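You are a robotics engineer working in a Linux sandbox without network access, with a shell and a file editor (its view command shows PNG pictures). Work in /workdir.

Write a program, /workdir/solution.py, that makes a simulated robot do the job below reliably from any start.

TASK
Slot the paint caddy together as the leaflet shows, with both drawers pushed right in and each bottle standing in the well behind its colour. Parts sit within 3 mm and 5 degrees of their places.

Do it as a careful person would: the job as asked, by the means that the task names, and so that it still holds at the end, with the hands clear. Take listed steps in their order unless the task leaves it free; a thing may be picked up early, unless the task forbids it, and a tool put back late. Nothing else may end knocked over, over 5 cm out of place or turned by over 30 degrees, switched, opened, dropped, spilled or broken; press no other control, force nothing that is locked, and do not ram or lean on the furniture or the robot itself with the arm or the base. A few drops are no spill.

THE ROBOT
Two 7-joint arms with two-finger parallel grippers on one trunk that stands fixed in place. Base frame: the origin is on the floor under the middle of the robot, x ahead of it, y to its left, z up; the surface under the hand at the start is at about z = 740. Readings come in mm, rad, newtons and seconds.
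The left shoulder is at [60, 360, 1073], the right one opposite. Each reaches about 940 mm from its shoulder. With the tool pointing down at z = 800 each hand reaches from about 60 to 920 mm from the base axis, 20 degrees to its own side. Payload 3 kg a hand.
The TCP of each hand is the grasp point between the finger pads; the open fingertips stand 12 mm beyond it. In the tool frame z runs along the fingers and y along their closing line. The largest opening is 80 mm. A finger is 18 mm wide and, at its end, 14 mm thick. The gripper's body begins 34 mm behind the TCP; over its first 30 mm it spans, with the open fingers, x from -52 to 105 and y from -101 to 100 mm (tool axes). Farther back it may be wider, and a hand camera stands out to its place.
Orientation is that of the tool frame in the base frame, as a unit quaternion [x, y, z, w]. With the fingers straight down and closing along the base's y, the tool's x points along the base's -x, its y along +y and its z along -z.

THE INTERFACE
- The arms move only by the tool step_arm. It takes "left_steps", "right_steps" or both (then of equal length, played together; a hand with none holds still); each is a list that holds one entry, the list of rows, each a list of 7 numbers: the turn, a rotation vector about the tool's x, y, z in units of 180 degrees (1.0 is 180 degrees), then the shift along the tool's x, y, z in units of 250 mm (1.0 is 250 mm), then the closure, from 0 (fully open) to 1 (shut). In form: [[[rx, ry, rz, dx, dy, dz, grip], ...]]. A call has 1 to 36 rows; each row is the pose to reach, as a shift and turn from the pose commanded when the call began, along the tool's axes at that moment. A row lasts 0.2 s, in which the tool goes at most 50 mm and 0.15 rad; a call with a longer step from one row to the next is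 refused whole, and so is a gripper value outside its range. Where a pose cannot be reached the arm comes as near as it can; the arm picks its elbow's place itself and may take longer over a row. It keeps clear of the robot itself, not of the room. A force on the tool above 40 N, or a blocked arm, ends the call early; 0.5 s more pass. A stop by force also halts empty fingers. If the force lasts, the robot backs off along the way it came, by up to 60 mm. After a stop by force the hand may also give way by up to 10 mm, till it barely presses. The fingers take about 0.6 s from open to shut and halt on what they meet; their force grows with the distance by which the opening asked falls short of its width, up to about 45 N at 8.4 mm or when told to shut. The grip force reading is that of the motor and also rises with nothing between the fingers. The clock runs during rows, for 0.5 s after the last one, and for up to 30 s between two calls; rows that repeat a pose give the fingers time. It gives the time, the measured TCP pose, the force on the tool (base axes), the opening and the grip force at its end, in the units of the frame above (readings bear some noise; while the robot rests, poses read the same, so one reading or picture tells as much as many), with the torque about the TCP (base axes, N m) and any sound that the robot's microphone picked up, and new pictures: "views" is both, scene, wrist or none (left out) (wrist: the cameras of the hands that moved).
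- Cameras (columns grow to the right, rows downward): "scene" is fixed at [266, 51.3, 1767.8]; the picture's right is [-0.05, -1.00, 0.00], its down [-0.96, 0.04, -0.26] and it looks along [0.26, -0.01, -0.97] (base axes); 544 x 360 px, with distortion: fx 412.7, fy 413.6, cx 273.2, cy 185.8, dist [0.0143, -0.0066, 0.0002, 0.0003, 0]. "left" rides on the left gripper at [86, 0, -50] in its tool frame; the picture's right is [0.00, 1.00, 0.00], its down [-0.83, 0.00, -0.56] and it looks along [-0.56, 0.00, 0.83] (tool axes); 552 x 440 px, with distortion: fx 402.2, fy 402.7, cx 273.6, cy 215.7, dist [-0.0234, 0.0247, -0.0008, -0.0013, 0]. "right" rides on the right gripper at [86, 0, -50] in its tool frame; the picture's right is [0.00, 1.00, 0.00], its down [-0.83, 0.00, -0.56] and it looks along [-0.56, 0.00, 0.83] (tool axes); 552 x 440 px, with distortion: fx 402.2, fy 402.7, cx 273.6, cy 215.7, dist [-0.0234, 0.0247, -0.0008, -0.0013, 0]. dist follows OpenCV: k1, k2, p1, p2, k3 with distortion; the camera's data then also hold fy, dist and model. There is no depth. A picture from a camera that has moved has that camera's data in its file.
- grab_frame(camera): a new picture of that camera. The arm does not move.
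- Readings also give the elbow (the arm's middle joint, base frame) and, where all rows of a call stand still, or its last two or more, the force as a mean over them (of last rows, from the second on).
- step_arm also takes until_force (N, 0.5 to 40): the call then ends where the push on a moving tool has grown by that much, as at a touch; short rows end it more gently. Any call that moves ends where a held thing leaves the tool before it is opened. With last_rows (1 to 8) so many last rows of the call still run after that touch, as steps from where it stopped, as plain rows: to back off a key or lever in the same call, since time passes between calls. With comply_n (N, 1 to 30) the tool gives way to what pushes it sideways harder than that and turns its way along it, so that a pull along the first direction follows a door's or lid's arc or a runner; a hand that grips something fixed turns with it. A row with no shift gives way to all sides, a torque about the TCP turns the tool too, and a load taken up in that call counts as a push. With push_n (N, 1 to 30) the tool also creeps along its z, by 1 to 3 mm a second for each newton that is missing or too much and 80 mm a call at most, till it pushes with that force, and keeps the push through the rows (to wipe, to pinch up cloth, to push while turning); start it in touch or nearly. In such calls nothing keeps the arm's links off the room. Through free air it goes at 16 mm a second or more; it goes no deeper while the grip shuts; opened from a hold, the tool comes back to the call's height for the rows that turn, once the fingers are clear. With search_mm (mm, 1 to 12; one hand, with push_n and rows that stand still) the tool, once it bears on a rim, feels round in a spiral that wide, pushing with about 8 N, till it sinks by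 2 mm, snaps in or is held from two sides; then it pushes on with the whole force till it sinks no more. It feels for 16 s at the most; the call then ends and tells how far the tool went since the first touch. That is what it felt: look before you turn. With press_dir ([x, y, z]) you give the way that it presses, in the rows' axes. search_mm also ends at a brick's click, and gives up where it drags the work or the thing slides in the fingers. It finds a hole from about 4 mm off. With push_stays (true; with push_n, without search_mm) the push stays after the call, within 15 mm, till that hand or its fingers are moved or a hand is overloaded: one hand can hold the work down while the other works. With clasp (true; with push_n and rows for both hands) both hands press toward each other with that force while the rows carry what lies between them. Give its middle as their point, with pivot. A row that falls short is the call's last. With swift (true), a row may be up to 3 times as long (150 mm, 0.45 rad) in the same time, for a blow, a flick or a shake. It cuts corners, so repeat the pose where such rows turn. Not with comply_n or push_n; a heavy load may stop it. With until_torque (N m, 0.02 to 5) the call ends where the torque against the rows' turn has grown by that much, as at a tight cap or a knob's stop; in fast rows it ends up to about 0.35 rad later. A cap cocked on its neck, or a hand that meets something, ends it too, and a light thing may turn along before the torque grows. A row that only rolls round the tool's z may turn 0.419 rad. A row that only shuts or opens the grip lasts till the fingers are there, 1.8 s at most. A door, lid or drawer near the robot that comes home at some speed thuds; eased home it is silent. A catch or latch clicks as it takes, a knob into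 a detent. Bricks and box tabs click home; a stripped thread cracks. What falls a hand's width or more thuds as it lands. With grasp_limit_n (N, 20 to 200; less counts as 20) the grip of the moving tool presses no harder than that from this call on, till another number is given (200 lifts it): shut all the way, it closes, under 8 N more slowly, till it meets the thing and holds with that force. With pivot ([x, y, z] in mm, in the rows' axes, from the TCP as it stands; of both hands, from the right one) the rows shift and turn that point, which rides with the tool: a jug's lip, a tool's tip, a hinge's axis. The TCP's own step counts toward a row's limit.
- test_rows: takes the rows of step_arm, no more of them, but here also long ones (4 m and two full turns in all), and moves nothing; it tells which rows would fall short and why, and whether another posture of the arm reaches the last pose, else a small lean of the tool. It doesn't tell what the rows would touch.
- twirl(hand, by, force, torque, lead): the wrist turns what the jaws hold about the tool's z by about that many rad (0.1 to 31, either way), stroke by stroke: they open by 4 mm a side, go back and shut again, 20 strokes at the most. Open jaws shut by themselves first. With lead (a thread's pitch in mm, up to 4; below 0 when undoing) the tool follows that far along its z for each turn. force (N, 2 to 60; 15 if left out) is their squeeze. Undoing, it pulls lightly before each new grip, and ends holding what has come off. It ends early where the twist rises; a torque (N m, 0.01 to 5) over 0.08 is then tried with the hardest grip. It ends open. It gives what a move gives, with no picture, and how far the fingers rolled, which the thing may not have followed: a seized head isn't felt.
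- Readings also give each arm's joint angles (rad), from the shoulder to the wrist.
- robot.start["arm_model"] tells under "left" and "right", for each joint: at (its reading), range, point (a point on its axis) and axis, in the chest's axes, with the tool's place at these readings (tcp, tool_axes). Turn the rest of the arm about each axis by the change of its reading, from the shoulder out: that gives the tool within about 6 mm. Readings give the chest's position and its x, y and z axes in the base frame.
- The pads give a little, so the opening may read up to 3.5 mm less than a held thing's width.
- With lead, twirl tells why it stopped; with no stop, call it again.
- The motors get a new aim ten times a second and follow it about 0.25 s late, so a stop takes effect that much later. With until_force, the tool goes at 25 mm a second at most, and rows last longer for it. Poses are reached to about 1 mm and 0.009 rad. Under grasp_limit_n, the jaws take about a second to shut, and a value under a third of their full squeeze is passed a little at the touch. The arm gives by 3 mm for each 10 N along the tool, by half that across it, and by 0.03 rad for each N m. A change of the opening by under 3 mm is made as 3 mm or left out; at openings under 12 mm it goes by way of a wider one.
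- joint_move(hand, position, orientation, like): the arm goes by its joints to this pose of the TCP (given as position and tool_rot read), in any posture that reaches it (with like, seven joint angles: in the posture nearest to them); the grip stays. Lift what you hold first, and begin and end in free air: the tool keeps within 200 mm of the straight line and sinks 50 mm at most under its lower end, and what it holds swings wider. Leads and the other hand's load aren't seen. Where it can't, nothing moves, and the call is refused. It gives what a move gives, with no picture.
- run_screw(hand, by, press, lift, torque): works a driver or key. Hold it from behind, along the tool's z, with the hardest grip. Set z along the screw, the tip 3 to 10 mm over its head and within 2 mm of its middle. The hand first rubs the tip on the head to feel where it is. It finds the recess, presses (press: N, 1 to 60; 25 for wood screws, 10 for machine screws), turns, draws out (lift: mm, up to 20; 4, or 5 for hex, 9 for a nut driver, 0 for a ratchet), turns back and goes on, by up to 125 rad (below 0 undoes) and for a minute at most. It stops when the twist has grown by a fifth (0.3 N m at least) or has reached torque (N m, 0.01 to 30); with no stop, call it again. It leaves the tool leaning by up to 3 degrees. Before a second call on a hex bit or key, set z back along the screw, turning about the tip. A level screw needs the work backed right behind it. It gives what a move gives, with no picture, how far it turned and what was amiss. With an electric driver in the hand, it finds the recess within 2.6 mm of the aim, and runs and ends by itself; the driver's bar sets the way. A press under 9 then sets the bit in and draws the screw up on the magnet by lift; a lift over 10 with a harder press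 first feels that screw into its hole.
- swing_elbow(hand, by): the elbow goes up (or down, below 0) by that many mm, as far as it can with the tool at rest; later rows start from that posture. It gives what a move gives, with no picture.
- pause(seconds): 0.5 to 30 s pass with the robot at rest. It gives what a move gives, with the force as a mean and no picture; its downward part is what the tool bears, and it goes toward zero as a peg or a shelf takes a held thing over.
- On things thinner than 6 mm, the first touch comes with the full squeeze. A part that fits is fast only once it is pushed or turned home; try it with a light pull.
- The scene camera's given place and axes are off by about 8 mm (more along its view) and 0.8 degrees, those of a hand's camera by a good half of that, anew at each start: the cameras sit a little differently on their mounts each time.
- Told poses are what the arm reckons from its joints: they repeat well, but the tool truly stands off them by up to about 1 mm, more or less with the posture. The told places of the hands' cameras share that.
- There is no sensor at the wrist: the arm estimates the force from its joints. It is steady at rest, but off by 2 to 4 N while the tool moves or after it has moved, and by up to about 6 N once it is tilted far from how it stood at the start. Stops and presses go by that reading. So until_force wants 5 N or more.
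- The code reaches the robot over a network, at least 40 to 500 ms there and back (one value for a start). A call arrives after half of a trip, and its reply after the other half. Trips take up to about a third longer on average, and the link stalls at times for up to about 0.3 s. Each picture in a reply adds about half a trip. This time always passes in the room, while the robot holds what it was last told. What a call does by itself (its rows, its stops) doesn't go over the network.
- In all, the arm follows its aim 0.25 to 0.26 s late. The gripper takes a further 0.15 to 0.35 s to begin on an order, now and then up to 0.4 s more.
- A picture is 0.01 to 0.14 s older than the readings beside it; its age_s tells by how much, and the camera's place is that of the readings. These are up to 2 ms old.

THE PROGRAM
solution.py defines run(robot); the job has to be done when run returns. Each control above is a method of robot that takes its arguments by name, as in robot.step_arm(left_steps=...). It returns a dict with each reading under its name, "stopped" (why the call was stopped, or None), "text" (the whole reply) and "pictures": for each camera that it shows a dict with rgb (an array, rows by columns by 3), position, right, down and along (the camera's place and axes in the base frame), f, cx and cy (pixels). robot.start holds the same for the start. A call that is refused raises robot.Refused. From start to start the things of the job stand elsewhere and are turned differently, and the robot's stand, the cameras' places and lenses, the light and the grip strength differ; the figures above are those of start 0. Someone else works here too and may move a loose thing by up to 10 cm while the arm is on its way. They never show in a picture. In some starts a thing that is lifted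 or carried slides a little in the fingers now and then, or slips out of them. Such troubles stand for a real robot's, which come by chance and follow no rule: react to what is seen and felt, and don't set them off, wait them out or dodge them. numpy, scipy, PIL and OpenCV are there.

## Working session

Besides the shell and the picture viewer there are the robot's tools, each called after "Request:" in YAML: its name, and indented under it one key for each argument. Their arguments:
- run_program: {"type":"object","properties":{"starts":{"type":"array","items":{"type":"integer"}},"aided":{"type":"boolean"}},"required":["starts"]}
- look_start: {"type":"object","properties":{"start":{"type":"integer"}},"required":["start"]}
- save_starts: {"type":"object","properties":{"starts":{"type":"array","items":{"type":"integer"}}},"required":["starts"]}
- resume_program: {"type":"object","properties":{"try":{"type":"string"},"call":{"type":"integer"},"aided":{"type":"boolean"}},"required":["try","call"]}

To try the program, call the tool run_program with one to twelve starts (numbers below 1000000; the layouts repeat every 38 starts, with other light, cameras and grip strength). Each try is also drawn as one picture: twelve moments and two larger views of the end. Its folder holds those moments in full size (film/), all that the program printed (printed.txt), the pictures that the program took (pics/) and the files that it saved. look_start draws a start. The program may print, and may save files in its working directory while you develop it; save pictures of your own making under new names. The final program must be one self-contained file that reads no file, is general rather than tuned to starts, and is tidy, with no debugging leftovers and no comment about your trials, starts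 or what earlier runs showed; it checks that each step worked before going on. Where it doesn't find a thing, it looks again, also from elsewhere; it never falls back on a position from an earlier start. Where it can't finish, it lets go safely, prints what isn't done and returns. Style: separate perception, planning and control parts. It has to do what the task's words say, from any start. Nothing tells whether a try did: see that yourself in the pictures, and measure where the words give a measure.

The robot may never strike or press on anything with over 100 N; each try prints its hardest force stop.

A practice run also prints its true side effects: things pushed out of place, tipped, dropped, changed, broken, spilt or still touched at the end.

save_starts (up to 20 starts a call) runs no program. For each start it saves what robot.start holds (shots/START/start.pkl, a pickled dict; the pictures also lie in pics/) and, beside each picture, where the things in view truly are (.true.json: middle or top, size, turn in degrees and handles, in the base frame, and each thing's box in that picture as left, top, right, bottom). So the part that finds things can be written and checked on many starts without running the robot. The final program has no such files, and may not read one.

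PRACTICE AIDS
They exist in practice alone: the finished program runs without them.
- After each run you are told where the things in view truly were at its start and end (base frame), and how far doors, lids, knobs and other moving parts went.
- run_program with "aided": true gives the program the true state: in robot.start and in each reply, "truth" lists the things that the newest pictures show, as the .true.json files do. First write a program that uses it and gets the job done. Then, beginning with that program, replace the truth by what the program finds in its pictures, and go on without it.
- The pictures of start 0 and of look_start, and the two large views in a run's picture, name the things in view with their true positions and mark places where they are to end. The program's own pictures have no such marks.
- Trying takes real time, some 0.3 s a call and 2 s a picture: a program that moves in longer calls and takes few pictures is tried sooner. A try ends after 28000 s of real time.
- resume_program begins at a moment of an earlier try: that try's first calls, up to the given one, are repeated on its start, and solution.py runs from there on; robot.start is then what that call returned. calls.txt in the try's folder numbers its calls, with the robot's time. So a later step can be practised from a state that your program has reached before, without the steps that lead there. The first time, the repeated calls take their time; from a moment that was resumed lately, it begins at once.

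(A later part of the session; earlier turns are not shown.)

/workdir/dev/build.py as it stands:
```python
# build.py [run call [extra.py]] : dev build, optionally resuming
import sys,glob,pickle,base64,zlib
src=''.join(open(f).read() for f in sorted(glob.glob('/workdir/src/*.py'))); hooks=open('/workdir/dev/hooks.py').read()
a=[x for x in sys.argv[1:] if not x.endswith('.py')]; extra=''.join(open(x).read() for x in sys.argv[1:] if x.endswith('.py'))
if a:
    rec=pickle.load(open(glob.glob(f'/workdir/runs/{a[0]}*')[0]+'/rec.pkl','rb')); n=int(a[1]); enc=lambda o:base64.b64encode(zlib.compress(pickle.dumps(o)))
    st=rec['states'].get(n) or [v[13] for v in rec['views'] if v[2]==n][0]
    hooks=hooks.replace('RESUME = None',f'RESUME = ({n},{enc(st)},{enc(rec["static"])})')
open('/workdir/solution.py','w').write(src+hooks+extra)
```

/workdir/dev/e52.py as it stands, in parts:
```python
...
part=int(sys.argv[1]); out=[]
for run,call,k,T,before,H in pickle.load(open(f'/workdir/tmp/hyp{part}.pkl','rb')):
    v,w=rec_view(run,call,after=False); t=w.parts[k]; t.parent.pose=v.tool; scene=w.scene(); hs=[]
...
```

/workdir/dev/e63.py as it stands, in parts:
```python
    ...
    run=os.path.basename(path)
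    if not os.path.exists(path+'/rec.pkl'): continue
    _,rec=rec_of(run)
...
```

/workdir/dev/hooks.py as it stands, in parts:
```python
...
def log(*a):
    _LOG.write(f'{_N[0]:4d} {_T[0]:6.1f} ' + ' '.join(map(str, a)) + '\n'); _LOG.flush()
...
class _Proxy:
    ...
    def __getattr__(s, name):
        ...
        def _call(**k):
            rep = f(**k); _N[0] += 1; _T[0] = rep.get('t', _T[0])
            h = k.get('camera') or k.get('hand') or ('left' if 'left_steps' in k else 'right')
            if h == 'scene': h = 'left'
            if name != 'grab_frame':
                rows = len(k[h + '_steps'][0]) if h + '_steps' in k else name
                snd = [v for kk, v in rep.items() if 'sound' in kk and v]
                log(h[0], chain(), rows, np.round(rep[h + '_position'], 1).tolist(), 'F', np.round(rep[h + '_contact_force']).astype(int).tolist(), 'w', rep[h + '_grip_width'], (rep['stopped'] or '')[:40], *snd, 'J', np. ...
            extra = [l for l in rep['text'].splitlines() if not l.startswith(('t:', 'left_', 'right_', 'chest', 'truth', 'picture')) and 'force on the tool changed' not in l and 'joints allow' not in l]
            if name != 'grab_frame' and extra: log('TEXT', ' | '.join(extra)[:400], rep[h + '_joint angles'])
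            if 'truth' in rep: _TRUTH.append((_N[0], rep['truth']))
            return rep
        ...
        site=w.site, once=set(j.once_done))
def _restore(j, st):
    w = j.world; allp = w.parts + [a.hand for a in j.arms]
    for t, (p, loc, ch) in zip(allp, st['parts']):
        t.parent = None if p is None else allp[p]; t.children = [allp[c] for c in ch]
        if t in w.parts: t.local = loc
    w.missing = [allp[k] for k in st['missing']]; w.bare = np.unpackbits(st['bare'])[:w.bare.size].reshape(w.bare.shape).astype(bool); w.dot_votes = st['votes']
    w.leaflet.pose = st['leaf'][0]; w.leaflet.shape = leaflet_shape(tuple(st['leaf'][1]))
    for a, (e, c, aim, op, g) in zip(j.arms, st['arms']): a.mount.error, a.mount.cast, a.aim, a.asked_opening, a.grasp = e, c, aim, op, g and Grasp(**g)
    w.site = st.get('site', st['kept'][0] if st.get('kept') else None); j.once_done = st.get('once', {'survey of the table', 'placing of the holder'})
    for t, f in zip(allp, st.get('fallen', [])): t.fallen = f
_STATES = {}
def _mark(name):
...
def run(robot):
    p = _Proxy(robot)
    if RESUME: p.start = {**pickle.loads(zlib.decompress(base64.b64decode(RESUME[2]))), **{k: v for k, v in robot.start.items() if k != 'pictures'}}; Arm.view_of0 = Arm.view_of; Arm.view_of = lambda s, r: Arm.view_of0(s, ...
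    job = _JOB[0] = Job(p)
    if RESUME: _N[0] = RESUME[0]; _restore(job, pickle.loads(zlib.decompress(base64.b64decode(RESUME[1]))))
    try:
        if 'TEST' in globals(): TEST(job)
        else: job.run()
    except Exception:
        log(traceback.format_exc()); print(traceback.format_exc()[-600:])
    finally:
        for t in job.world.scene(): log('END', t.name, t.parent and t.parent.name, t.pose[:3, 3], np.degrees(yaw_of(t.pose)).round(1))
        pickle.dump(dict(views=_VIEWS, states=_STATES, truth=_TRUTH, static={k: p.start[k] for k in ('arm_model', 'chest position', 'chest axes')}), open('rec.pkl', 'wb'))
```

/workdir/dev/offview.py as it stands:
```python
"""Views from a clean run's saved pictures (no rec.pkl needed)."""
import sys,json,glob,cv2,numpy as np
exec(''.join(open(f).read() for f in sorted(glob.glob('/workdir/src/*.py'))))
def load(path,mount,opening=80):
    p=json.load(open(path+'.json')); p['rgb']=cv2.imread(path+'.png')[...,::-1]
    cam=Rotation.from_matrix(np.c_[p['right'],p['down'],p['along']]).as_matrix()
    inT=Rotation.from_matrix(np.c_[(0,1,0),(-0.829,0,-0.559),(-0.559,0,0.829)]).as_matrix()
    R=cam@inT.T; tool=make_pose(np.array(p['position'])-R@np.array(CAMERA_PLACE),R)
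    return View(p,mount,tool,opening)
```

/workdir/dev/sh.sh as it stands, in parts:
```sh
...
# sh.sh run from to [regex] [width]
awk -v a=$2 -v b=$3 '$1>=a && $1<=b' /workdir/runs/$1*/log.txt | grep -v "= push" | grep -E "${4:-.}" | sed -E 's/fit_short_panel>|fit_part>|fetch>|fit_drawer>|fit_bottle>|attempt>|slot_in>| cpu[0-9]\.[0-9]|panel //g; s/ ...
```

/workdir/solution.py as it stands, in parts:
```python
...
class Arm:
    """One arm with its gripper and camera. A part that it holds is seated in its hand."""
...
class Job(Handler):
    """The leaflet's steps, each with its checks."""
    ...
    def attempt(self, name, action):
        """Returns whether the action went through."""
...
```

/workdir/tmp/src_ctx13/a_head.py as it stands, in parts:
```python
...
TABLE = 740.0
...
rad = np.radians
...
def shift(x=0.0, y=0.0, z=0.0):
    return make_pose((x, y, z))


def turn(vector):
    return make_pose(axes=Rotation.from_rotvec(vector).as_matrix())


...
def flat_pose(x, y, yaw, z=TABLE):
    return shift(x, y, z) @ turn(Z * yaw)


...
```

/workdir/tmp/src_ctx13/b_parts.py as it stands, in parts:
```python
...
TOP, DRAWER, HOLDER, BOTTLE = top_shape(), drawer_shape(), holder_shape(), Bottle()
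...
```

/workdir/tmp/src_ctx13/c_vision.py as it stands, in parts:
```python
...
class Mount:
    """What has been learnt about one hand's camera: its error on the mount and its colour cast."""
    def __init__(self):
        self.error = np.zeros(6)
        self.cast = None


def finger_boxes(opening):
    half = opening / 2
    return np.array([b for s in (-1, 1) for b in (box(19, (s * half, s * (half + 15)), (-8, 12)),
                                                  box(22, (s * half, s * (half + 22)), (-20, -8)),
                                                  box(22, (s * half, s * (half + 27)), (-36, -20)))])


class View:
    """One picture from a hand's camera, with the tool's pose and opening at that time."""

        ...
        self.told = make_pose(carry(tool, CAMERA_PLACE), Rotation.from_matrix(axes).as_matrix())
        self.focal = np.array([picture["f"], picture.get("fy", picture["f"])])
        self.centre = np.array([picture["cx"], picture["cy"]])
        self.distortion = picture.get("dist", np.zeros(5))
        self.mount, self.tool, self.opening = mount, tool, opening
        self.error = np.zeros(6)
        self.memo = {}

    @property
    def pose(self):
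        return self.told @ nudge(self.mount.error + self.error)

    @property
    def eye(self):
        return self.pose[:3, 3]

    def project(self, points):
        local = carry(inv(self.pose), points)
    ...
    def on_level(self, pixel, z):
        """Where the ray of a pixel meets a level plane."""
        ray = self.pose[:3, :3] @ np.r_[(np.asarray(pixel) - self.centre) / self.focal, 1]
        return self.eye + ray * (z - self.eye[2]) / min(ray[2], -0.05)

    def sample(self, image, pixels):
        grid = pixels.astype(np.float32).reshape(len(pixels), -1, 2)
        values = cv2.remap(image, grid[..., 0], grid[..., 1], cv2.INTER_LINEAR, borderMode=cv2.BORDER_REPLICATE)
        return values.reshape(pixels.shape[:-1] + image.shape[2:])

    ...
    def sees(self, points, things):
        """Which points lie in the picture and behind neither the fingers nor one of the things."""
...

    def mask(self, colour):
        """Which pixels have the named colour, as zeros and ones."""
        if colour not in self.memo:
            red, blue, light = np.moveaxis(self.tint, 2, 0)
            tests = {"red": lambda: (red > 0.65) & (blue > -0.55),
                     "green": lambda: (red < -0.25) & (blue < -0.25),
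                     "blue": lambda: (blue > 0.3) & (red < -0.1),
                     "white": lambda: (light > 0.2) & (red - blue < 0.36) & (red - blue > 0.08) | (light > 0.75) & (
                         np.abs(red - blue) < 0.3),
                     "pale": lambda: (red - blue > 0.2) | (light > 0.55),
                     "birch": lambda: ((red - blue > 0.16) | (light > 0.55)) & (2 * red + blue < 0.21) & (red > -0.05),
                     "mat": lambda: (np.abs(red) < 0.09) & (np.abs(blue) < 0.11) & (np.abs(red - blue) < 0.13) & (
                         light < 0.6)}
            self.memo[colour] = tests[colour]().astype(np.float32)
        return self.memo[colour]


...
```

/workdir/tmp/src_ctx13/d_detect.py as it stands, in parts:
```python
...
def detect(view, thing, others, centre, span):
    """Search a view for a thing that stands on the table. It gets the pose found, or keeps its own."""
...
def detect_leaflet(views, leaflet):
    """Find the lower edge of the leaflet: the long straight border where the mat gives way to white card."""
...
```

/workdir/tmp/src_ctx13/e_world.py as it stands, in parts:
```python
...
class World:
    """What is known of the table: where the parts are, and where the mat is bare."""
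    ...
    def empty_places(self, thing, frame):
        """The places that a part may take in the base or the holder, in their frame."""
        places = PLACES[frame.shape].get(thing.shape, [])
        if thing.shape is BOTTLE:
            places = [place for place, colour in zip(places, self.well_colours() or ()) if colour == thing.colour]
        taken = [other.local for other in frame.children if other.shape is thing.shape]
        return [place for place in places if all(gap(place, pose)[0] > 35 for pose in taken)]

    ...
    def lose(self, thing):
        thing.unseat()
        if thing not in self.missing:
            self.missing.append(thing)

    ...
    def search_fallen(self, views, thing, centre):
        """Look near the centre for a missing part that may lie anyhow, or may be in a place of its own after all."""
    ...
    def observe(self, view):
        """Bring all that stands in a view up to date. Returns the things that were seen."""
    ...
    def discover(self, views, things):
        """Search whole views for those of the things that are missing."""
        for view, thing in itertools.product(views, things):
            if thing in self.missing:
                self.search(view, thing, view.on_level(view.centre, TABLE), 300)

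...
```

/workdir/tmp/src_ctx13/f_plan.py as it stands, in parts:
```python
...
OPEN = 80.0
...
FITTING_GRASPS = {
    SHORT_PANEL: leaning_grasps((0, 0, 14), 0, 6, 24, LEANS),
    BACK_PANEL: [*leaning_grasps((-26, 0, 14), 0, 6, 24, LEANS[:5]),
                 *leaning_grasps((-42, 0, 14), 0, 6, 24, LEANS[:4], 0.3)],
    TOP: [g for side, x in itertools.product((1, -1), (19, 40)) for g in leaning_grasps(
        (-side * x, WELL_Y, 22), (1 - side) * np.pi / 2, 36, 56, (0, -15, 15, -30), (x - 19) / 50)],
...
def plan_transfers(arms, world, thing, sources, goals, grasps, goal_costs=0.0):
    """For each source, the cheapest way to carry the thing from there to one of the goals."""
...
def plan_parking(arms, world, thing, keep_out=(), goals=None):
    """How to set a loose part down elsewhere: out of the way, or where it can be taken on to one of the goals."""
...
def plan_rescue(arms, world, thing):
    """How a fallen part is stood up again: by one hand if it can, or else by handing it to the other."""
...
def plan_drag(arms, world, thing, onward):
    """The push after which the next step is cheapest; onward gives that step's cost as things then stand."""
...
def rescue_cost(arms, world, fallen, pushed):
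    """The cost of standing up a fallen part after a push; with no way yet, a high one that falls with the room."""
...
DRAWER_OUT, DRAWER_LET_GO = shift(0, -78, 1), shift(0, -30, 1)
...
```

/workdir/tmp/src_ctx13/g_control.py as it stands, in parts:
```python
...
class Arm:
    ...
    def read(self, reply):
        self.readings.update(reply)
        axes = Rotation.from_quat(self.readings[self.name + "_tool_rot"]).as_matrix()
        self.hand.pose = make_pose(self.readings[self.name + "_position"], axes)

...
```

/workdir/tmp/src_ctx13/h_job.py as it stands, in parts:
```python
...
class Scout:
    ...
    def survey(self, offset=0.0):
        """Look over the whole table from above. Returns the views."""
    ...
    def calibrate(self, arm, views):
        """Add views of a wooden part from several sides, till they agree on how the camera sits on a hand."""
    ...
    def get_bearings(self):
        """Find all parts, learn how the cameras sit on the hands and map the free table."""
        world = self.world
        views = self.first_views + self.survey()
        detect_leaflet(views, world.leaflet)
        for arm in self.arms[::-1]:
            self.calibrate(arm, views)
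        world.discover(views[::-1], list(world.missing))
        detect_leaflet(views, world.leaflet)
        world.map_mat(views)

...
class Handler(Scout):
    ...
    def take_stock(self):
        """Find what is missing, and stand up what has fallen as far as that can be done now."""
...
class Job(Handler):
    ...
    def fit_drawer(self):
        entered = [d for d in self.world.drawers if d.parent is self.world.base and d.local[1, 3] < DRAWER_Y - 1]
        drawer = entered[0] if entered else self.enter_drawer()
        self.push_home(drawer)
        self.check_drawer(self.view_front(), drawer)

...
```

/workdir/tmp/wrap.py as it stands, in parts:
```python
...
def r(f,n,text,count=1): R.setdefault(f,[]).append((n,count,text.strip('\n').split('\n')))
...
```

```bash
cd /workdir && python - <<'E'
import re
p='src/c_vision.py'; s=open(p).read()
s=s.replace('''        self.error = np.zeros(6)
        self.cast = None

''','''        self.error = np.zeros(6)
        self.cast = None

    def learn_cast(self, views):
        """Find the colour that the mat has in this camera: the commonest one on the table before the robot."""
        table = np.array([(x, y, TABLE) for x in range(300, 800, 5) for y in range(-400, 400, 5)], float)
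        values = np.vstack([view.sample(view.log_colours(), view.project(table)[None])[0][view.sees(table, [])]
                            for view in views if view.mount is self])
        for spread in (9, 0.12, 0.06):
            values = values[np.abs(values - np.median(values, axis=0))[:, :2].max(1) < spread]
        self.cast = np.median(values, axis=0)

''',1)
a=s.index('    @property\n    def tint'); b=s.index('    def mask(self')
s=s[:a]+'''    def log_colours(self):
        """Per pixel: log red over green, log blue over green and log brightness."""
        logs = np.log(cv2.GaussianBlur(self.rgb, (0, 0), 1) + 4)
        return np.dstack([logs[..., 0] - logs[..., 1], logs[..., 2] - logs[..., 1], logs.mean(2)])

    @property
    def tint(self):
        """The log colours, relative to those of the mat."""
        if "tint" not in self.memo:
            self.memo["tint"] = self.log_colours() - self.mount.cast
        return self.memo["tint"]

'''+s[b:]
open(p,'w').write(s)
p='src/h_job.py'; s=open(p).read()
s=s.replace('''        views = self.first_views + self.survey()
''','''        views = self.first_views + self.survey()
        for arm in self.arms:
            arm.mount.learn_cast(views)
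''',1)
open(p,'w').write(s)
E
cat > tmp/g.py <<'E'
exec(open('/workdir/dev/offview.py').read())
np.set_printoptions(precision=2,suppress=True,linewidth=200)
d='runs/055_start500059/pics/'
m=Mount(); vs=[load(d+n,m) for n in('000_left','015_left','017_left','020_left')]; m.learn_cast(vs); print(m.cast,m.cast.dtype)
w=World(); g=[b for b in w.bottles if b.colour=='green'][0]
for v in vs[1::2]: print(detect(v,g,[],v.on_level(v.centre,TABLE),300),g.pose[:2,3])
E
python tmp/g.py
cat > tmp/h.py <<'E'
exec(open('/workdir/dev/offview.py').read())
import faulthandler,time,pickle
faulthandler.dump_traceback_later(100,exit=True)
np.set_printoptions(precision=2,suppress=True,linewidth=200)
d='runs/055_start500049/pics/'
fs=sorted(glob.glob(d+'*_right.png'),key=lambda p:int(p.split('/')[-1].split('_')[0]))
m=Mount(); vs=[load(f[:-4],m) for f in fs[:8]]; m.learn_cast(vs[:4])
w=World(); w.discover(vs[::-1],list(w.missing)); w.calibrate(vs); print(m.error, [t.name for t in w.missing]); detect_leaflet(vs,w.leaflet)
dr=min(w.drawers,key=lambda t:np.linalg.norm(t.pose[:2,3]-(583,-262))); w.lose(dr)
views=[load(f[:-4],m) for f in fs[-3:]]
t0=time.time()
for v in views: w.observe(v); w.discover([v],[dr]); print(dr in w.missing,time.time()-t0)
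w.search_fallen(views,dr,np.array([583,-262,740.])); print(dr in w.missing,dr.fallen,dr.pose,time.time()-t0)
E
python tmp/h.py; grep -n "while " src/*.py; sed -n '/^def plan_view/,/^def [a-z_]*(/p' src/f_plan.py
```

```text
[-0.07  0.06  4.47] float32
False [0. 0.]
True [427.27 126.94]
[-0.98  2.15  5.68 -0.   -0.02  0.01] ['panel holder', 'green bottle']
True 0.6042413711547852
True 1.281041145324707
True 1.9548382759094238
True False [[  -0.5     0.86   -0.    584.83]
 [  -0.86   -0.5    -0.   -261.17]
 [  -0.      0.      1.    739.9 ]
 [   0.      0.      0.      1.  ]] 5.147361755371094
src/e_world.py:102:        """The colour that belongs to each well, or None while the dots seen leave it in doubt."""
src/f_plan.py:542:    """Ways to each site: it turns either way round, and before, while or after it shifts."""
src/h_job.py:147:        while nearby := [thing for thing in world.missing if thing not in searched and thing.pose[:2, 3].any()]:
src/h_job.py:329:        while not self.world.is_seated(view, thing):
src/h_job.py:719:        while step := self.next_step():
def plan_view(arm, world, point, distance, yaw, pitch):
    """A free, reachable pose that is as like the wanted view of the point as can be, and its cost."""
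    changes = np.array(list(itertools.product((0, 50, 100, 170), rad(np.arange(-90, 91, 15)), rad((-15, 0, 15)))))
    poses = np.array([view_pose(point, distance + d, yaw + y, pitch + p) for d, y, p in changes])
    boxes = arm.boxes()
    apart = separation(poses, boxes, world.obstacles()).min(1, initial=99)
    free = (apart > 25) & (lowest(poses, boxes) > TRAVEL_LEVEL + 10)
    costs = np.where(free, np.abs(changes) @ (0.01, 1.5, 2.0) + arm.reach.strain(poses), np.inf)
    return poses[costs.argmin()], costs.min()


@dataclass(eq=False)
class Grasp:
    """A way to hold a part: the tool's pose in the part's frame, the width between the pads, and a cost."""
    pose: np.ndarray
    width: float
    opening: float
    cost: float = 0.0


def leaning_grasps(point, yaw, width, opening, pitches, cost=0.0):
```

```bash
cd /workdir && for d in runs/055_*; do echo $d $(stat -c %y $d/solution.py $d/printed.txt $d/film.png | cut -c12-19) $(wc -l < $d/calls.txt); done
cat > tmp/watch.py <<'E'

import faulthandler, resource
_WATCH = open('watch.txt', 'w')
faulthandler.enable(_WATCH)
_cmd0 = Arm.command
def _cmd(a, control, **k):
    faulthandler.cancel_dump_traceback_later()
    out = _cmd0(a, control, **k)
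    faulthandler.dump_traceback_later(40, repeat=True, file=_WATCH)
    if _N[0] % 20 == 0: log('RSS', resource.getrusage(resource.RUSAGE_SELF).ru_maxrss // 1024)
    return out
Arm.command = _cmd
E
cat > tmp/stop.py <<'E'

_fd0 = Job.fit_bottle
def _stop(s, b): raise SystemExit
Job.fit_bottle = lambda s, b: (_ for _ in ()).throw(RuntimeError('enough'))
E
cat tmp/src_ctx13/*.py dev/hooks.py tmp/watch.py tmp/stop.py > solution.py; python -m py_compile solution.py
```

```text
runs/055_start500048 17:38:59 17:59:48 00:00:00 378
runs/055_start500049 17:39:18 17:45:37 00:00:00 179
runs/055_start500050 17:38:58 18:02:56 00:00:00 451
runs/055_start500051 17:38:59 17:56:50 00:00:00 318
runs/055_start500052 17:39:21 17:54:51 00:00:00 278
runs/055_start500053 17:39:22 18:00:49 00:00:00 404
runs/055_start500054 17:38:36 17:58:01 00:00:00 318
runs/055_start500055 17:39:21 17:57:46 00:00:00 336
runs/055_start500056 17:38:37 17:56:38 00:00:00 308
runs/055_start500057 17:38:36 17:57:00 00:00:00 330
runs/055_start500058 17:38:55 17:56:10 00:00:00 297
runs/055_start500059 17:38:37 18:55:17 00:00:00 1548
```

Request:
run_program:
  starts: [500049]
  aided: true

```text
start 500049: the program ran to its end; ended at 578 s after 315 calls; force stops 0; side effects: none; picture: runs/057_start500049/film.png
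truly, at the start (base frame, mm): slotted caddy base middle [533.0, 19.0, 748.0], turned -38.0 degrees; short upright panel middle [574.0, 196.0, 778.0], turned -86.0 degrees; short upright panel middle [615.0, 199.0, 778.0], turned -86.0 degrees; short upright panel middle [657.0, 202.0, 778.0], turned -86.0 degrees; long back panel middle [699.0, 205.0, 778.0], turned -86.0 degrees; caddy top middle [710.0, -285.0, 751.0], turned -111.0 degrees; small caddy drawer middle [560.0, -139.0, 761.0], turned -56.0 degrees; small caddy drawer middle [583.0, -262.0, 761.0], turned -120.0 degrees; sealed red wash middle [733.0, 63.0, 779.0], turned 131.0 degrees; sealed green wash middle [497.0, 139.0, 779.0], turned 19.0 degrees; sealed blue wash middle [755.0, 128.0, 779.0], turned 99.0 degrees; panel holder middle [636.0, 201.0, 748.0], turned -86.0 degrees; pink mould half middle [580.0, 460.0, 749.0], turned -97.0 degrees; clamp bar middle [680.0, 425.0, 745.0], turned -87.0 degrees; paint caddy leaflet middle [905.0, -70.0, 873.0], turned -93.0 degrees
truly, at the end (base frame, mm): slotted caddy base middle [484.0, 0.0, 748.0], turned -88.0 degrees; short upright panel middle [480.0, 0.0, 778.0], turned 1.0 degrees; short upright panel middle [483.0, -66.0, 778.0], turned 2.0 degrees; short upright panel middle [478.0, 66.0, 778.0], turned 2.0 degrees; long back panel middle [518.0, 1.0, 778.0], turned -88.0 degrees; caddy top middle [485.0, 0.0, 812.0], turned -88.0 degrees; small caddy drawer middle [482.0, -33.0, 777.0], turned -88.0 degrees; small caddy drawer middle [480.0, 33.0, 777.0], turned -88.0 degrees; sealed red wash middle [733.0, 63.0, 779.0], turned 131.0 degrees; sealed green wash middle [497.0, 139.0, 779.0], turned 19.0 degrees; sealed blue wash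 middle [755.0, 128.0, 779.0], turned 99.0 degrees; panel holder middle [636.0, 200.0, 748.0], turned -86.0 degrees; clamp bar middle [680.0, 425.0, 745.0], turned -87.0 degrees
truly, parts that move: brown box left front ear turns from 90 (shut) to 0 (open) degrees: -0 at the start, -0 to -0 on the way, -0 at the end
first short panel: the short panel has slipped out of the fingers
top: the top has slipped out of the fingers
ast):
  File "solution.py", line 2796, in run
    else: job.run()
          ~~~~~~~^^
  File "solution.py", line 2672, in run
    in_order = self.attempt(step.name, step.action)
  File "solution.py", line 2647, in attempt
    action()
    ~~~~~~^^
  File "solution.py", line 2817, in <lambda>
    Job.fit_bottle = lambda s, b: (_ for _ in ()).throw(RuntimeError('enough'))
                                  ~~~~~~~~~~~~~~~~~~~~~^^^^^^^^^^^^^^^^^^^^^^^^
  File "solution.py", line 2817, in <genexpr>
    Job.fit_bottle = lambda s, b: (_ for _ in ()).throw(RuntimeError('enough'))
RuntimeError: enough
```

```bash
cd /workdir && grep -n "=====" runs/057*/log.txt | tr '\n' ';' | cut -c1-900; echo; cat > tmp/h.py <<'E'
import sys,json,glob,cv2,pickle,faulthandler,time,os
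src=sys.argv[1]; seed=int(sys.argv[2])
os.chdir('/workdir/tmp')
exec(''.join(open(f).read() for f in sorted(glob.glob(f'/workdir/{src}/*.py'))))
exec(open('/workdir/dev/offview.py').read().split('\n',3)[3])
hooks=open('/workdir/dev/hooks.py').read(); exec(hooks[hooks.index('def _restore'):hooks.index('_STATES = {}')])
RANDOM=np.random.default_rng(seed)
faulthandler.dump_traceback_later(70,exit=True)
np.set_printoptions(precision=1,suppress=True,linewidth=200)
rec=pickle.load(open(glob.glob('/workdir/runs/057*')[0]+'/rec.pkl','rb'))
n=[int(l.split()[0]) for l in open(glob.glob('/workdir/runs/057*')[0]+'/log.txt') if '===== fit_drawer' in l][0]
class R:
    Refused=KeyError; start=dict(rec['static'])
    def __getattr__(s,k):
        def f(**a): raise SystemExit(f'CALL {k} after {time.time()-t0:.1f} s')
        return f
for h,y in(('left',480),('right',-480)):
    R.start.update({h+'_position':[400,y,1080],h+'_tool_rot':[0,1,0,0],h+'_grip_width':80,h+'_joint angles':rec['static']['arm_model'][h]['at']})
Arm.view_of=lambda s,r:None
job=Job(R()); _restore(job,rec['states'][n]); w=job.world
for a in job.arms: a.aim=a.pose; a.asked_opening=OPEN
w.base.pose=flat_pose(481,0,rad(-89))
dr=min(w.drawers,key=lambda t:np.linalg.norm(t.pose[:2,3]-(583,-262)))
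d='/workdir/runs/055_start500049/pics/'; views=[load(d+k+'_right',job.arms[0].mount) for k in('207','210','212')]
p=np.mean([v.on_level(v.centre,TABLE) for v in views],0); dr.pose=shift(*p[:2],800)@turn(Z*rad(-120)); w.lose(dr); print('search at',p)
vp0=job.view_point
def vp(*a,**k):
    if not views: print('state',dr in w.missing,dr.fallen,dr.pose[:3].ravel(),time.time()-t0); return vp0(*a,**k)
    v=views.pop(0); return v,w.observe(v)
job.view_point=vp; t0=time.time()
job.take_stock(); print('stock',dr in w.missing,dr.fallen,dr.pose[:3].ravel(),time.time()-t0)
job.fit_drawer()
E
for s in 0 1 2 3 4 5; do python tmp/h.py tmp/src_ctx13 $s 2>&1 | cut -c1-200 | tail -14; done
```

```text
36:  35   61.9 ===== bring_holder_near;37:  35   61.9 ===== push;38:  35   61.9 ===== fit_part;39:  35   61.9 ===== push;57:  47   88.3 ===== recover;80:  57  105.3 ===== park;133: 104  202.8 ===== push;134: 104  202.8 ===== fit_part;135: 104  202.8 ===== push;157: 122  228.7 ===== site_base;158: 122  228.7 ===== push;171: 134  253.2 ===== make_room;172: 134  253.2 ===== fit_part;173: 134  253.2 ===== push;201: 158  293.0 ===== fit_part;202: 158  293.0 ===== push;224: 176  323.0 ===== fit_part;225: 176  323.0 ===== push;247: 194  353.8 ===== fit_part;248: 194  353.8 ===== push;263: 204  372.3 ===== recover;275: 214  390.2 ===== push;282: 216  393.6 ===== fit_part;283: 216  393.6 ===== push;305: 234  423.0 ===== fit_drawer;306: 234  423.0 ===== push;329: 255  457.8 ===== push;343: 266  481.0 ===== fit_drawer;344: 266  481.0 ===== push;345: 266  481.0 ===== park;363: 281  513.8 ===== push;

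search at [ 586.6 -263.8  740. ]
state False True [  -0.7    0.     0.7  568.    -0.7   -0.    -0.7 -236.4   -0.    -1.     0.   773.6] 8.016576766967773
CALL step_arm after 8.1 s
search at [ 586.6 -263.8  740. ]
state False True [  -0.7    0.     0.7  568.    -0.7   -0.    -0.7 -236.4   -0.    -1.     0.   773.6] 7.698704242706299
CALL step_arm after 7.7 s
search at [ 586.6 -263.8  740. ]
state False True [  -0.7    0.     0.7  568.    -0.7   -0.    -0.7 -236.4   -0.    -1.     0.   773.6] 6.835073471069336
CALL step_arm after 6.9 s
search at [ 586.6 -263.8  740. ]
state False True [  -0.7    0.     0.7  568.    -0.7   -0.    -0.7 -236.4   -0.    -1.     0.   773.6] 6.9450414180755615
CALL step_arm after 7.0 s
search at [ 586.6 -263.8  740. ]
state False True [  -0.7    0.     0.7  568.    -0.7   -0.    -0.7 -236.4   -0.    -1.     0.   773.6] 6.734383583068848
CALL step_arm after 6.8 s
search at [ 586.6 -263.8  740. ]
state False True [  -0.7    0.     0.7  568.    -0.7   -0.    -0.7 -236.4   -0.    -1.     0.   773.6] 6.801958084106445
CALL step_arm after 6.8 s
```

```bash
cd /workdir && sed -i 's/    v=views.pop(0); return v,w.observe(v)/    v=views.pop(0); job.arms[0].aim=job.arms[0].hand.pose=v.tool; return v,w.observe(v)/; s/dr.pose=shift(\*p\[:2\],800)@turn(Z\*rad(-120))/dr.pose=shift(*p[:2]+RANDOM.normal(size=2)*2,RANDOM.uniform(760,880))@turn(Z*rad(-120))@turn(RANDOM.normal(size=3)*0.1)/' tmp/h.py && for s in 0 1 2 3 4 5 6 7 8 9 10 11; do python tmp/h.py tmp/src_ctx13 $s 2>&1 | grep -v "^search" | cut -c1-130 | tail -14 | tr '\n' ' '; echo; done; sed -n '/    def line(/,/^def [a-z_]*(/p;/^def plan_travel/,/^def [a-z_]*(/p' src/f_plan.py; sed -n '/^def fit(/,/^def [a-z_]*(/p' src/c_vision.py
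```

```text
state False True [  -0.7    0.     0.7  568.    -0.7   -0.    -0.7 -236.4   -0.    -1.     0.   773.6] 6.955331087112427 CALL step_arm after 7.0 s 
state False True [  -0.7    0.     0.7  568.    -0.7   -0.    -0.7 -236.4   -0.    -1.     0.   773.6] 6.753591775894165 CALL step_arm after 6.8 s 
state False True [  -0.7    0.     0.7  568.    -0.7   -0.    -0.7 -236.4   -0.    -1.     0.   773.6] 7.027190208435059 CALL step_arm after 7.1 s 
state False True [  -0.7    0.     0.7  568.    -0.7   -0.    -0.7 -236.4   -0.    -1.     0.   773.6] 7.70368504524231 CALL step_arm after 7.7 s 
state False True [  -0.7    0.     0.7  568.    -0.7   -0.    -0.7 -236.4   -0.    -1.     0.   773.6] 7.609001398086548 CALL step_arm after 7.6 s 
state False True [  -0.7    0.     0.7  568.    -0.7   -0.    -0.7 -236.4   -0.    -1.     0.   773.6] 7.9988884925842285 CALL step_arm after 8.0 s 
state False True [  -0.7    0.     0.7  568.    -0.7   -0.    -0.7 -236.4   -0.    -1.     0.   773.6] 8.291429996490479 CALL step_arm after 8.3 s 
state False True [  -0.7    0.     0.7  568.    -0.7   -0.    -0.7 -236.4   -0.    -1.     0.   773.6] 8.47500991821289 CALL step_arm after 8.5 s 
state False True [  -0.7    0.     0.7  568.    -0.7   -0.    -0.7 -236.4   -0.    -1.     0.   773.6] 8.224313497543335 CALL step_arm after 8.3 s 
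state False True [  -0.7    0.     0.7  568.    -0.7   -0.    -0.7 -236.4   -0.    -1.     0.   773.6] 8.348438024520874 CALL step_arm after 8.4 s 
state False True [  -0.7    0.     0.7  568.    -0.7   -0.    -0.7 -236.4   -0.    -1.     0.   773.6] 7.372157096862793 CALL step_arm after 7.4 s 
state False True [  -0.7    0.     0.7  568.    -0.7   -0.    -0.7 -236.4   -0.    -1.     0.   773.6] 7.359169244766235 CALL step_arm after 7.4 s 
    def line(self, start, end, pace=FAST):
        """Poses along the straight way to the end, turning the way that the wrist can."""
        (swing, yaw), (end_swing, end_yaw) = swing_and_yaw(start), swing_and_yaw(end)
        rolls = self.posture(np.array([start, end]))[1]
        likely = self.azimuth(end[:3, 3]) - self.azimuth(start[:3, 3]) + rolls[1] - rolls[0]
        spin, way = likely + wrap(end_yaw - yaw - likely), (end - start)[:3, 3]
        count = int(max(np.linalg.norm(way) / pace[0], (abs(spin) + np.linalg.norm(end_swing - swing)) / pace[1])) + 1
        return [shift(*start[:3, 3] + s * way) @ turn(swing + s * (end_swing - swing))
                @ tool_pose((0, 0, 0), yaw + s * spin) for s in np.arange(1, count + 1) / count]


def plan_travel(reach, start, end, boxes, obstacles):
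def plan_travel(reach, start, end, boxes, obstacles):
    """Waypoints from start to end: up, across above all that stands on the table, and down."""
    options = []
    for rise, inward in sorted(itertools.product((0, 25, 50, 85, 130, 200), (0, 80, 160)), key=sum):
        a, b = (raised(pose, boxes, TRAVEL_LEVEL + rise) for pose in (start, end))
        way = [a, reach.drawn_in(a, inward), reach.drawn_in(b, inward), b] if inward else [a, b]
        poses = np.array([a] + [p for leg in zip(way, way[1:]) for p in reach.line(*leg, (15, 0.1))])
        apart = separation(poses, boxes, obstacles).min(1, initial=99)
        room = np.minimum(apart, lowest(poses, boxes) - TRAVEL_LEVEL + 25)
        unreachable = np.isinf(reach.strain(poses[1:])).mean()
        options.append((min(room.min(), 15) - 30 * unreachable, way + [end]))
        if options[-1][0] >= 15:
            break
    return max(options, key=lambda option: option[0])[1]


def plan_view(arm, world, point, distance, yaw, pitch):
def fit(views, things, scene, priors, reaches=(6, 3, 1.5, 0.8), calibrate=False, skip=(), lengthwise=1.0):
    """Move each thing, with all that is seated in it, till its edges lie on those in the pictures.

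    With calibrate, the camera's error on its mount and a small error of each view are fitted too.
    Pairs (view, thing) in skip are left out; lengthwise is the weight of edges that run down the picture.
    """
    count = len(things)
    if calibrate:
        priors = [*priors, np.diag(MOUNT_SPREAD ** -2)] + [looseness((0.3,) * 3, (0.04,) * 3)] * len(views)
    starts = [thing.pose for thing in things]
    state = np.zeros((len(priors), 6))
    if calibrate:
        state[count:] = [views[0].mount.error] + [view.error for view in views]
    prior = np.zeros((state.size, state.size))
    for k, block in enumerate(priors):
        prior[6 * k:6 * k + 6, 6 * k:6 * k + 6] = block
    for reach in reaches:
        matches = []
        for (v, view), (t, thing) in itertools.product(enumerate(views), enumerate(things)):
            if (view, thing) not in skip:
                parts = [find_edges(view, member, scene, reach) for member in thing.family()]
                points, normals, found, weight, _ = (np.concatenate(column) for column in zip(*parts))
                if len(points):
                    aims = (view.project(points) * normals).sum(1) + found
                    weight = weight * np.where(is_crosswise(normals), 1.0, lengthwise)
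                    matches.append((v, t, carry(inv(thing.pose), points), normals, aims, weight))
        for tighten in (1.0, 0.6, 0.4):
            hessian, gradient = prior.copy(), -prior @ state.ravel()
            for v, t, local, normals, aims, weight in matches:
                view, pose, camera = views[v], things[t].pose, views[v].pose
                points = carry(pose, local)
                seen = carry(inv(camera), points)
                scale = view.focal[0] / seen[:, 2]
                errors = aims - (view.project(points) * normals).sum(1)
                weights = 2 * weight / (1 + (errors / np.maximum(0.5, 0.6 * tighten * reach * scale)) ** 2) ** 2
                pull = scale[:, None] * np.c_[normals, -(normals * seen[:, :2]).sum(1) / seen[:, 2]]
                world = pull @ camera[:3, :3].T
                jacobian, blocks = np.c_[world, np.cross(points - pose[:3, 3], world)], [t]
                if calibrate:
                    own = -np.c_[pull, np.cross(seen, pull)]
                    jacobian, blocks = np.c_[jacobian, own, own], [t, count, count + 1 + v]
                index = (6 * np.array(blocks)[:, None] + np.arange(6)).ravel()
                hessian[np.ix_(index, index)] += jacobian.T @ (weights[:, None] * jacobian)
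                gradient[index] += jacobian.T @ (weights * errors)
            state += np.linalg.solve(hessian, gradient).reshape(-1, 6)
            for thing, start, six in zip(things, starts, state):
                thing.pose = make_pose(start[:3, 3] + six[:3], turn(six[3:])[:3, :3] @ start[:3, :3])
            if calibrate:
                views[0].mount.error = state[count].copy()
                for view, six in zip(views, state[count + 1:]):
                    view.error = six.copy()
```

```bash
cd /workdir && python - <<'E'
import glob
rows=[]
for f in glob.glob('runs/0[3-5]*/calls.txt'):
    L=[l.split() for l in open(f) if l[0].isdigit()]
    for a,b in zip(L,L[1:]):
        try: rows.append((round(float(b[1])-float(a[1]),1),f.split('/')[1],b[0]))
        except: pass
rows.sort(reverse=True); print(len(rows),sum(r[0]>30 for r in rows),sum(r[0]>20 for r in rows)); print(rows[:10])
E
sed -e '/^job.take_stock/,$d' tmp/h.py | sed 's/dump_traceback_later(70/dump_traceback_later(500/' > tmp/h2.py && cat >> tmp/h2.py <<'E'
try: job.take_stock()
except SystemExit as e: print(e)
t=time.time(); p=plan_rescue(job.arms,w,dr); print('rescue',p.cost,p.arm and p.arm.name,time.time()-t)
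cnt=[0]
def onward(*a): cnt[0]+=1; rescue_cost(job.arms,w,[dr],dr,*a); return np.inf
t=time.time(); plan_drag(job.arms,w,dr,onward); print('drag, all in vain',cnt,time.time()-t)
E
python tmp/h2.py tmp/src_ctx13 0 | tail -3; sed -n '/^def plan_drag/,/^def [a-z_]*(/p;/^def rescue_cost/,/^def [a-z_]*(/p' src/f_plan.py
```

```text
61110 2 16
[(32.2, '046_start136', '391'), (31.4, '041_start99', '254'), (27.0, '044_start113', '606'), (26.8, '044_start113', '614'), (26.3, '044_start113', '557'), (26.0, '044_start113', '507'), (25.5, '044_start113', '513'), (25.3, '044_start113', '519'), (25.3, '044_start113', '486'), (25.1, '044_start109', '299')]
state False True [  -0.7    0.     0.7  568.    -0.7   -0.    -0.7 -236.4   -0.    -1.     0.   773.6] 8.034919500350952
CALL step_arm after 8.1 s
rescue 1.8272212768527953 right 0.7897520065307617
def plan_drag(arms, world, thing, onward):
    """The push after which the next step is cheapest; onward gives that step's cost as things then stand."""
    before, obstacles, options = thing.pose, world.obstacles(*thing.family()), []
    loose = np.array([world.is_loose(other) for other in obstacles])
    for (direction, opening, starts), arm in itertools.product(hooks(thing), arms):
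        costs = hand_costs(arm, world, starts, opening, obstacles) + 2 * np.arccos(np.clip(-starts[:, 2, 2], -1, 1))
        costs[separation(starts, hand_boxes(opening), thing.family()).min(1) < 1.5] = np.inf
        for distance in (20, 35, 55, 75, 100):
            ends = shift(*(distance + HOOK_GAP) * direction) @ starts
            costs = np.maximum(costs, hand_costs(arm, world, ends, opening, obstacles))
            swept = np.array([shift(*share * distance * direction) @ before for share in np.linspace(0, 1, 5)])
            apart = separation(swept, thing.shape.boxes, obstacles)
            struck = (apart < np.minimum(3, apart[0] - 1.5)).any(0)
            room, room_before = (world.room(carry(pose, thing.shape.corners)).min() for pose in swept[[-1, 0]])
            if np.isinf(costs.min()) or (struck & ~loose).any() or room < min(12, room_before + 1):
                break
            cost = distance / 100 + costs.min() + BLOCKED * struck.sum()
            options.append(Drag(cost, arm, opening, starts[costs.argmin()], distance * direction))
    best, judged = Drag(np.inf), set()
    for drag in sorted(options, key=lambda option: option.cost):
        if drag.cost < best.cost and tuple(drag.way.round()) not in judged:
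            judged.add(tuple(drag.way.round()))
            thing.pose = shift(*drag.way) @ before
            drag.cost += onward()
            best = min(best, drag, key=lambda option: option.cost)
    thing.pose = before
    return best


def remoteness(arms, thing):
def rescue_cost(arms, world, fallen, pushed):
    """The cost of standing up a fallen part after a push; with no way yet, a high one that falls with the room."""
    costs = []
    for thing in [pushed] if pushed in fallen else fallen:
        room = np.minimum(separation(thing.pose[None], thing.shape.boxes, world.obstacles(thing)), 80)
        costs.append(min(plan_rescue(arms, world, thing).cost, 30 + 10 * ((1 - room / 80) ** 2).sum()))
    return min(costs) + 2 * (pushed not in fallen)


PUSH_LEAN = rad(-28)


def pushing_pose(x, y):Traceback (most recent call last):
  File "/workdir/tmp/h2.py", line 36, in <module>
    t=time.time(); plan_drag(job.arms,w,dr,onward); print('drag, all in vain',cnt,time.time()-t)
                   ~~~~~~~~~^^^^^^^^^^^^^^^^^^^^^^
  File "<string>", line 1639, in plan_drag
TypeError: 'str' object is not callable
```

```bash
cd /workdir && sed -i 's/hooks=open(\(.*\)).read(); exec(hooks\[hooks.index(\(.*\)):hooks.index(/hk=open(\1).read(); exec(hk[hk.index(\2):hk.index(/' tmp/h.py tmp/h2.py && cat >> tmp/h2.py <<'E'
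other=[d for d in w.drawers if d is not dr][0]
places=[p@DRAWER_OUT for p in w.empty_places(other,w.base)]; goals=w.base.pose@np.array(places)
t=time.time(); p=plan_transfers(job.arms,w,other,[other.pose],goals,FITTING_GRASPS[DRAWER],0.0)[0]; print('direct',p.cost,time.time()-t)
t=time.time(); p=plan_parking(job.arms,w,other,goals=goals); print('staged',p.cost,time.time()-t)
E
python tmp/h2.py tmp/src_ctx13 0 | tail -4; sed -n '/    def observe/,/    def discover/p;/    def search(/,/    def search_fallen/p' src/e_world.py | head -70
```

```text
rescue 1.8272212768527953 right 0.8551819324493408
drag, all in vain [40] 31.962664365768433
direct inf 0.0018820762634277344
staged 1.7406225508086688 0.2391221523284912
    def search(self, view, thing, centre, span):
        """Look near the centre for a missing part that stands on the table. Returns whether it was found."""
        found = thing.shape.kind != "panel" and detect(view, thing, self.scene(), centre, span)
        if found:
            self.missing.remove(thing)
            thing.fallen = False
        return found

    def search_fallen(self, views, thing, centre):
    def observe(self, view):
        """Bring all that stands in a view up to date. Returns the things that were seen."""
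        seen = []
        for thing in self.standing():
            if not thing.fallen:
                set_on_table(thing)
            there = self.track(view, thing, LYING_STILL if thing.fallen else NUDGED)
            if thing.shape in BOARDS and is_turned_about(view, thing, self.scene()):
                thing.pose, there = thing.pose @ turn(Z * np.pi), True
            if there:
                seen.append(thing)
                if thing.fallen and thing.shape is DRAWER and np.linalg.norm(view.eye - thing.pose[:3, 3]) < 240:
                    thing.pose = drawer_attitude([view], thing, self.scene())
            elif there is not None:
                self.lose(thing)
        for thing in list(self.missing):
            centre = thing.pose[:3, 3]
            if view.in_frame(view.project(centre), -150) and self.search(view, thing, centre, 130):
                seen.append(thing)
        if self.top.root() in seen and self.top.upright:
            for well, colour in enumerate(dot_colours(view, self.top, self.scene())):
                self.dot_votes[well] += np.array(COLOURS) == colour
        return seen

    def discover(self, views, things):
```

```bash
cd /workdir && cat > tmp/t49.py <<'E'

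def TEST(job):
    w = job.world
    for a in job.arms: a.aim = a.pose; a.asked_opening = OPEN if a.opening > 70 else 0
    w.base.pose = flat_pose(481, 0, rad(-89))
    dr = min(w.drawers, key=lambda t: np.linalg.norm(t.pose[:2, 3] - (583, -262)))
    dr.pose = shift(586.6, -263.8, 800) @ turn(Z * rad(-120)); w.lose(dr)
    log('START', [(a.name, a.pose[:3, 3], a.opening) for a in job.arms])
    job.attempt('review', job.review)
    job.attempt('drawer', job.fit_drawer)
    job.attempt('drawer', job.fit_drawer)
E
python dev/build.py 057 234 tmp/watch.py tmp/t49.py && python -m py_compile solution.py
```

```text
(no output)
```

Request:
resume_program:
  try: "055_start500049"
  call: 173
  aided: true

```text
start 500049: the program ran to its end; ended at 453 s after 68 calls; force stops 0; side effects: none; picture: runs/058_start500049/film.png
truly, at the start (base frame, mm): slotted caddy base middle [533.0, 19.0, 748.0], turned -38.0 degrees; short upright panel middle [574.0, 196.0, 778.0], turned -86.0 degrees; short upright panel middle [615.0, 199.0, 778.0], turned -86.0 degrees; short upright panel middle [657.0, 202.0, 778.0], turned -86.0 degrees; long back panel middle [699.0, 205.0, 778.0], turned -86.0 degrees; caddy top middle [710.0, -285.0, 751.0], turned -111.0 degrees; small caddy drawer middle [560.0, -139.0, 761.0], turned -56.0 degrees; small caddy drawer middle [583.0, -262.0, 761.0], turned -120.0 degrees; sealed red wash middle [733.0, 63.0, 779.0], turned 131.0 degrees; sealed green wash middle [497.0, 139.0, 779.0], turned 19.0 degrees; sealed blue wash middle [755.0, 128.0, 779.0], turned 99.0 degrees; panel holder middle [636.0, 201.0, 748.0], turned -86.0 degrees; pink mould half middle [580.0, 460.0, 749.0], turned -97.0 degrees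; clamp bar middle [680.0, 425.0, 745.0], turned -87.0 degrees; paint caddy leaflet middle [905.0, -70.0, 873.0], turned -93.0 degrees
truly, at the end (base frame, mm): slotted caddy base middle [481.0, 0.0, 748.0], turned -89.0 degrees; short upright panel middle [477.0, 0.0, 778.0], turned -179.0 degrees; short upright panel middle [479.0, -66.0, 778.0], turned 1.0 degrees; short upright panel middle [475.0, 66.0, 778.0], turned 2.0 degrees; long back panel middle [514.0, 1.0, 778.0], turned -89.0 degrees; caddy top middle [481.0, 0.0, 811.0], turned -88.0 degrees; small caddy drawer middle [560.0, -139.0, 761.0], turned -56.0 degrees; small caddy drawer middle [557.0, -364.0, 773.0], turned -141.0 degrees; sealed red wash middle [733.0, 63.0, 779.0], turned 131.0 degrees; sealed green wash middle [497.0, 139.0, 779.0], turned 19.0 degrees; sealed blue wash middle [755.0, 128.0, 779.0], turned 99.0 degrees; paint caddy leaflet middle [905.0, -70.0, 873.0], turned -93.0 degrees
drawer: the drawer has slipped out of the fingers
drawer: the drawer has been moved
```

```bash
cd /workdir && cat runs/058*/watch.txt | head -20; grep -v RSS runs/058*/log.txt | grep -E "START|SPACE|PICK|SETBACK|=====|TEXT" | cut -c1-210; sed -n 5,16p runs/058*/log.txt | cut -c1-200
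```

```text
 234    0.0 START [('right', array([ 565.2, -251.2,  894.6]), 79.6), ('left', array([ 399.6,  479.5, 1080.8]), 17.6)]
 234    0.0 ===== recover
 241  321.5 SPACE drawer fallen [ 567.39 -236.67  772.96] tilt 89.0
 245  335.6 ===== park
 245  335.6 PICK drawer 1.8 r w58 lean 48>42 tcp [ 0.  0. 44.]
 247  339.1 TEXT right hand out of reach, approached as far as the arm can: row 1 [-0.33, 0.351, 0.504, 2.257, -0.302, 0.593, -1.977]
 264  377.9 TEXT right hand out of reach, approached as far as the arm can: row 1 [-0.576, 0.332, 0.517, 2.267, 0.82, 0.838, -2.286]
 273  398.5 TEXT right hand out of reach, approached as far as the arm can: row 1 [0.435, 0.532, 0.511, 1.588, -0.237, 1.356, 0.148]
 276  403.0 TEXT right hand out of reach, approached as far as the arm can: row 1 [0.504, 0.485, 0.422, 1.658, -0.471, 1.18, -0.967]
 287  427.0 ===== push
 287  427.0 ===== fit_drawer
 287  427.0 ===== push
 287  427.0 PICK drawer 0.0 r w58 lean 15>15 tcp [  0. -21.  36.]
 289  430.0 TEXT left hand out of reach, approached as far as the arm can: row 1 [0.133, 0.714, 0.295, 1.262, -0.443, 1.319, -1.033]
 299  449.5 TEXT heard: thud | stopped in row 6 (right hand): the held thing left the tool; the commanded pose is now the measured one [0.255, 0.145, -0.141, 2.403, 0.466, 0.59, 0.834]
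 299  449.5 SETBACK hover>travel>go>move the drawer has slipped out of the fingers
 299  449.5 ===== fit_drawer
 299  449.5 ===== push
 299  449.5 PICK drawer 0.0 r w58 lean 14>15 tcp [  0. -21.  36.]
 302  452.3 SETBACK enter_drawer>fetch>pick>grip the drawer has been moved
 237  311.7 r LOOK take_stock>find_missing>look_round>view_point base:1.3/0.7 drawer:1.0/0.2 missing ['drawer'] cpu0.3
 238  315.5 r view_point>travel>go>move 12 [580.8, -300.5, 981.4] F [-2, 1, 1] w 79.6  J [0.1, 0.1, 0.1, 2.2, -0.3, 1.0, -1.0]
 239  315.5 r LOOK take_stock>find_missing>look_round>view_point drawer:0.2/0.0 missing ['drawer'] cpu0.3
 240  321.5 r view_point>travel>go>move 22 [567.7, -231.3, 980.9] F [1, 0, 1] w 79.6  J [0.1, 0.1, 0.1, 2.2, 0.3, 1.0, 1.0]
 240  321.5 RSS 255
 241  321.5 r LOOK take_stock>find_missing>look_round>view_point drawer:0.3/0.1 missing ['drawer'] cpu0.2
 241  321.5 SPACE drawer fallen [ 567.39 -236.67  772.96] tilt 89.0
 242  329.9 r view_point>travel>go>move 5 [575.2, -244.1, 864.7] F [0, 1, -1] w 79.6  J [0.2, 0.3, 0.0, 2.3, -0.0, 0.6, 1.0]
 243  329.9 r LOOK take_stock>find_missing>look_round>view_point drawer:0.3/0.4 drawer:0.5/0.0  cpu0.1
 244  335.6 r view_point>travel>go>move 24 [589.4, -257.9, 864.2] F [-1, 0, 0] w 79.6  J [-0.3, 0.4, 0.5, 2.3, -0.3, 0.6, -2.0]
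 245  335.6 r LOOK take_stock>find_missing>look_round>view_point drawer:0.5/0.3 drawer:0.5/0.0  cpu0.2
 245  335.6 ===== park
```

```bash
cd /workdir && sed -e '/^vp0=job.view_point/,$d' -e 's/faulthandler.dump_traceback_later(70,exit=True)//' tmp/h.py > tmp/h3.py && cat >> tmp/h3.py <<'E'
import warnings; warnings.simplefilter('error')
p0=p.copy(); out=Counter(); worst=0; e0=job.arms[0].mount.error.copy(); T=time.time(); k=0
while time.time()-T<480:
    k+=1; RANDOM=np.random.default_rng(1000*seed+k); faulthandler.dump_traceback_later(60,exit=True)
    _restore(job,pickle.loads(pickle.dumps(rec['states'][n]))); w.base.pose=flat_pose(481,0,rad(-89))
    job.arms[0].mount.error=e0+RANDOM.normal(size=6)*np.repeat((0.4,0.001),3)
    dr.pose=shift(*p0[:2]+RANDOM.normal(size=2)*3,RANDOM.uniform(760,880))@turn(Z*rad(-120))@turn(RANDOM.normal(size=3)*0.2); w.lose(dr)
    pt=np.r_[dr.pose[:2,3],TABLE]; t=time.time()
    for v in views: v.memo={}; w.observe(v); w.discover([v],[dr])
    miss=len(w.missing)
    for other in w.missing[::-1]: w.search_fallen(views,other,pt)
    out[(miss,dr in w.missing,dr.fallen,round(dr.pose[2,1]))]+=1; worst=max(worst,time.time()-t)
print(dict(out),'worst',worst)
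E
(OMP_NUM_THREADS=1 python tmp/h3.py src 1 2>&1 | tail -8) & (OMP_NUM_THREADS=1 python tmp/h3.py src 2 2>&1 | tail -8); wait
```

```text
search at [ 586.6 -263.8  740. ]
{(1, False, True, -1): 70, (1, True, False, -1): 1, (1, True, False, 0): 4} worst 6.964224100112915
search at [ 586.6 -263.8  740. ]
{(1, False, True, -1): 70, (1, True, False, 0): 6} worst 6.98026442527771
```

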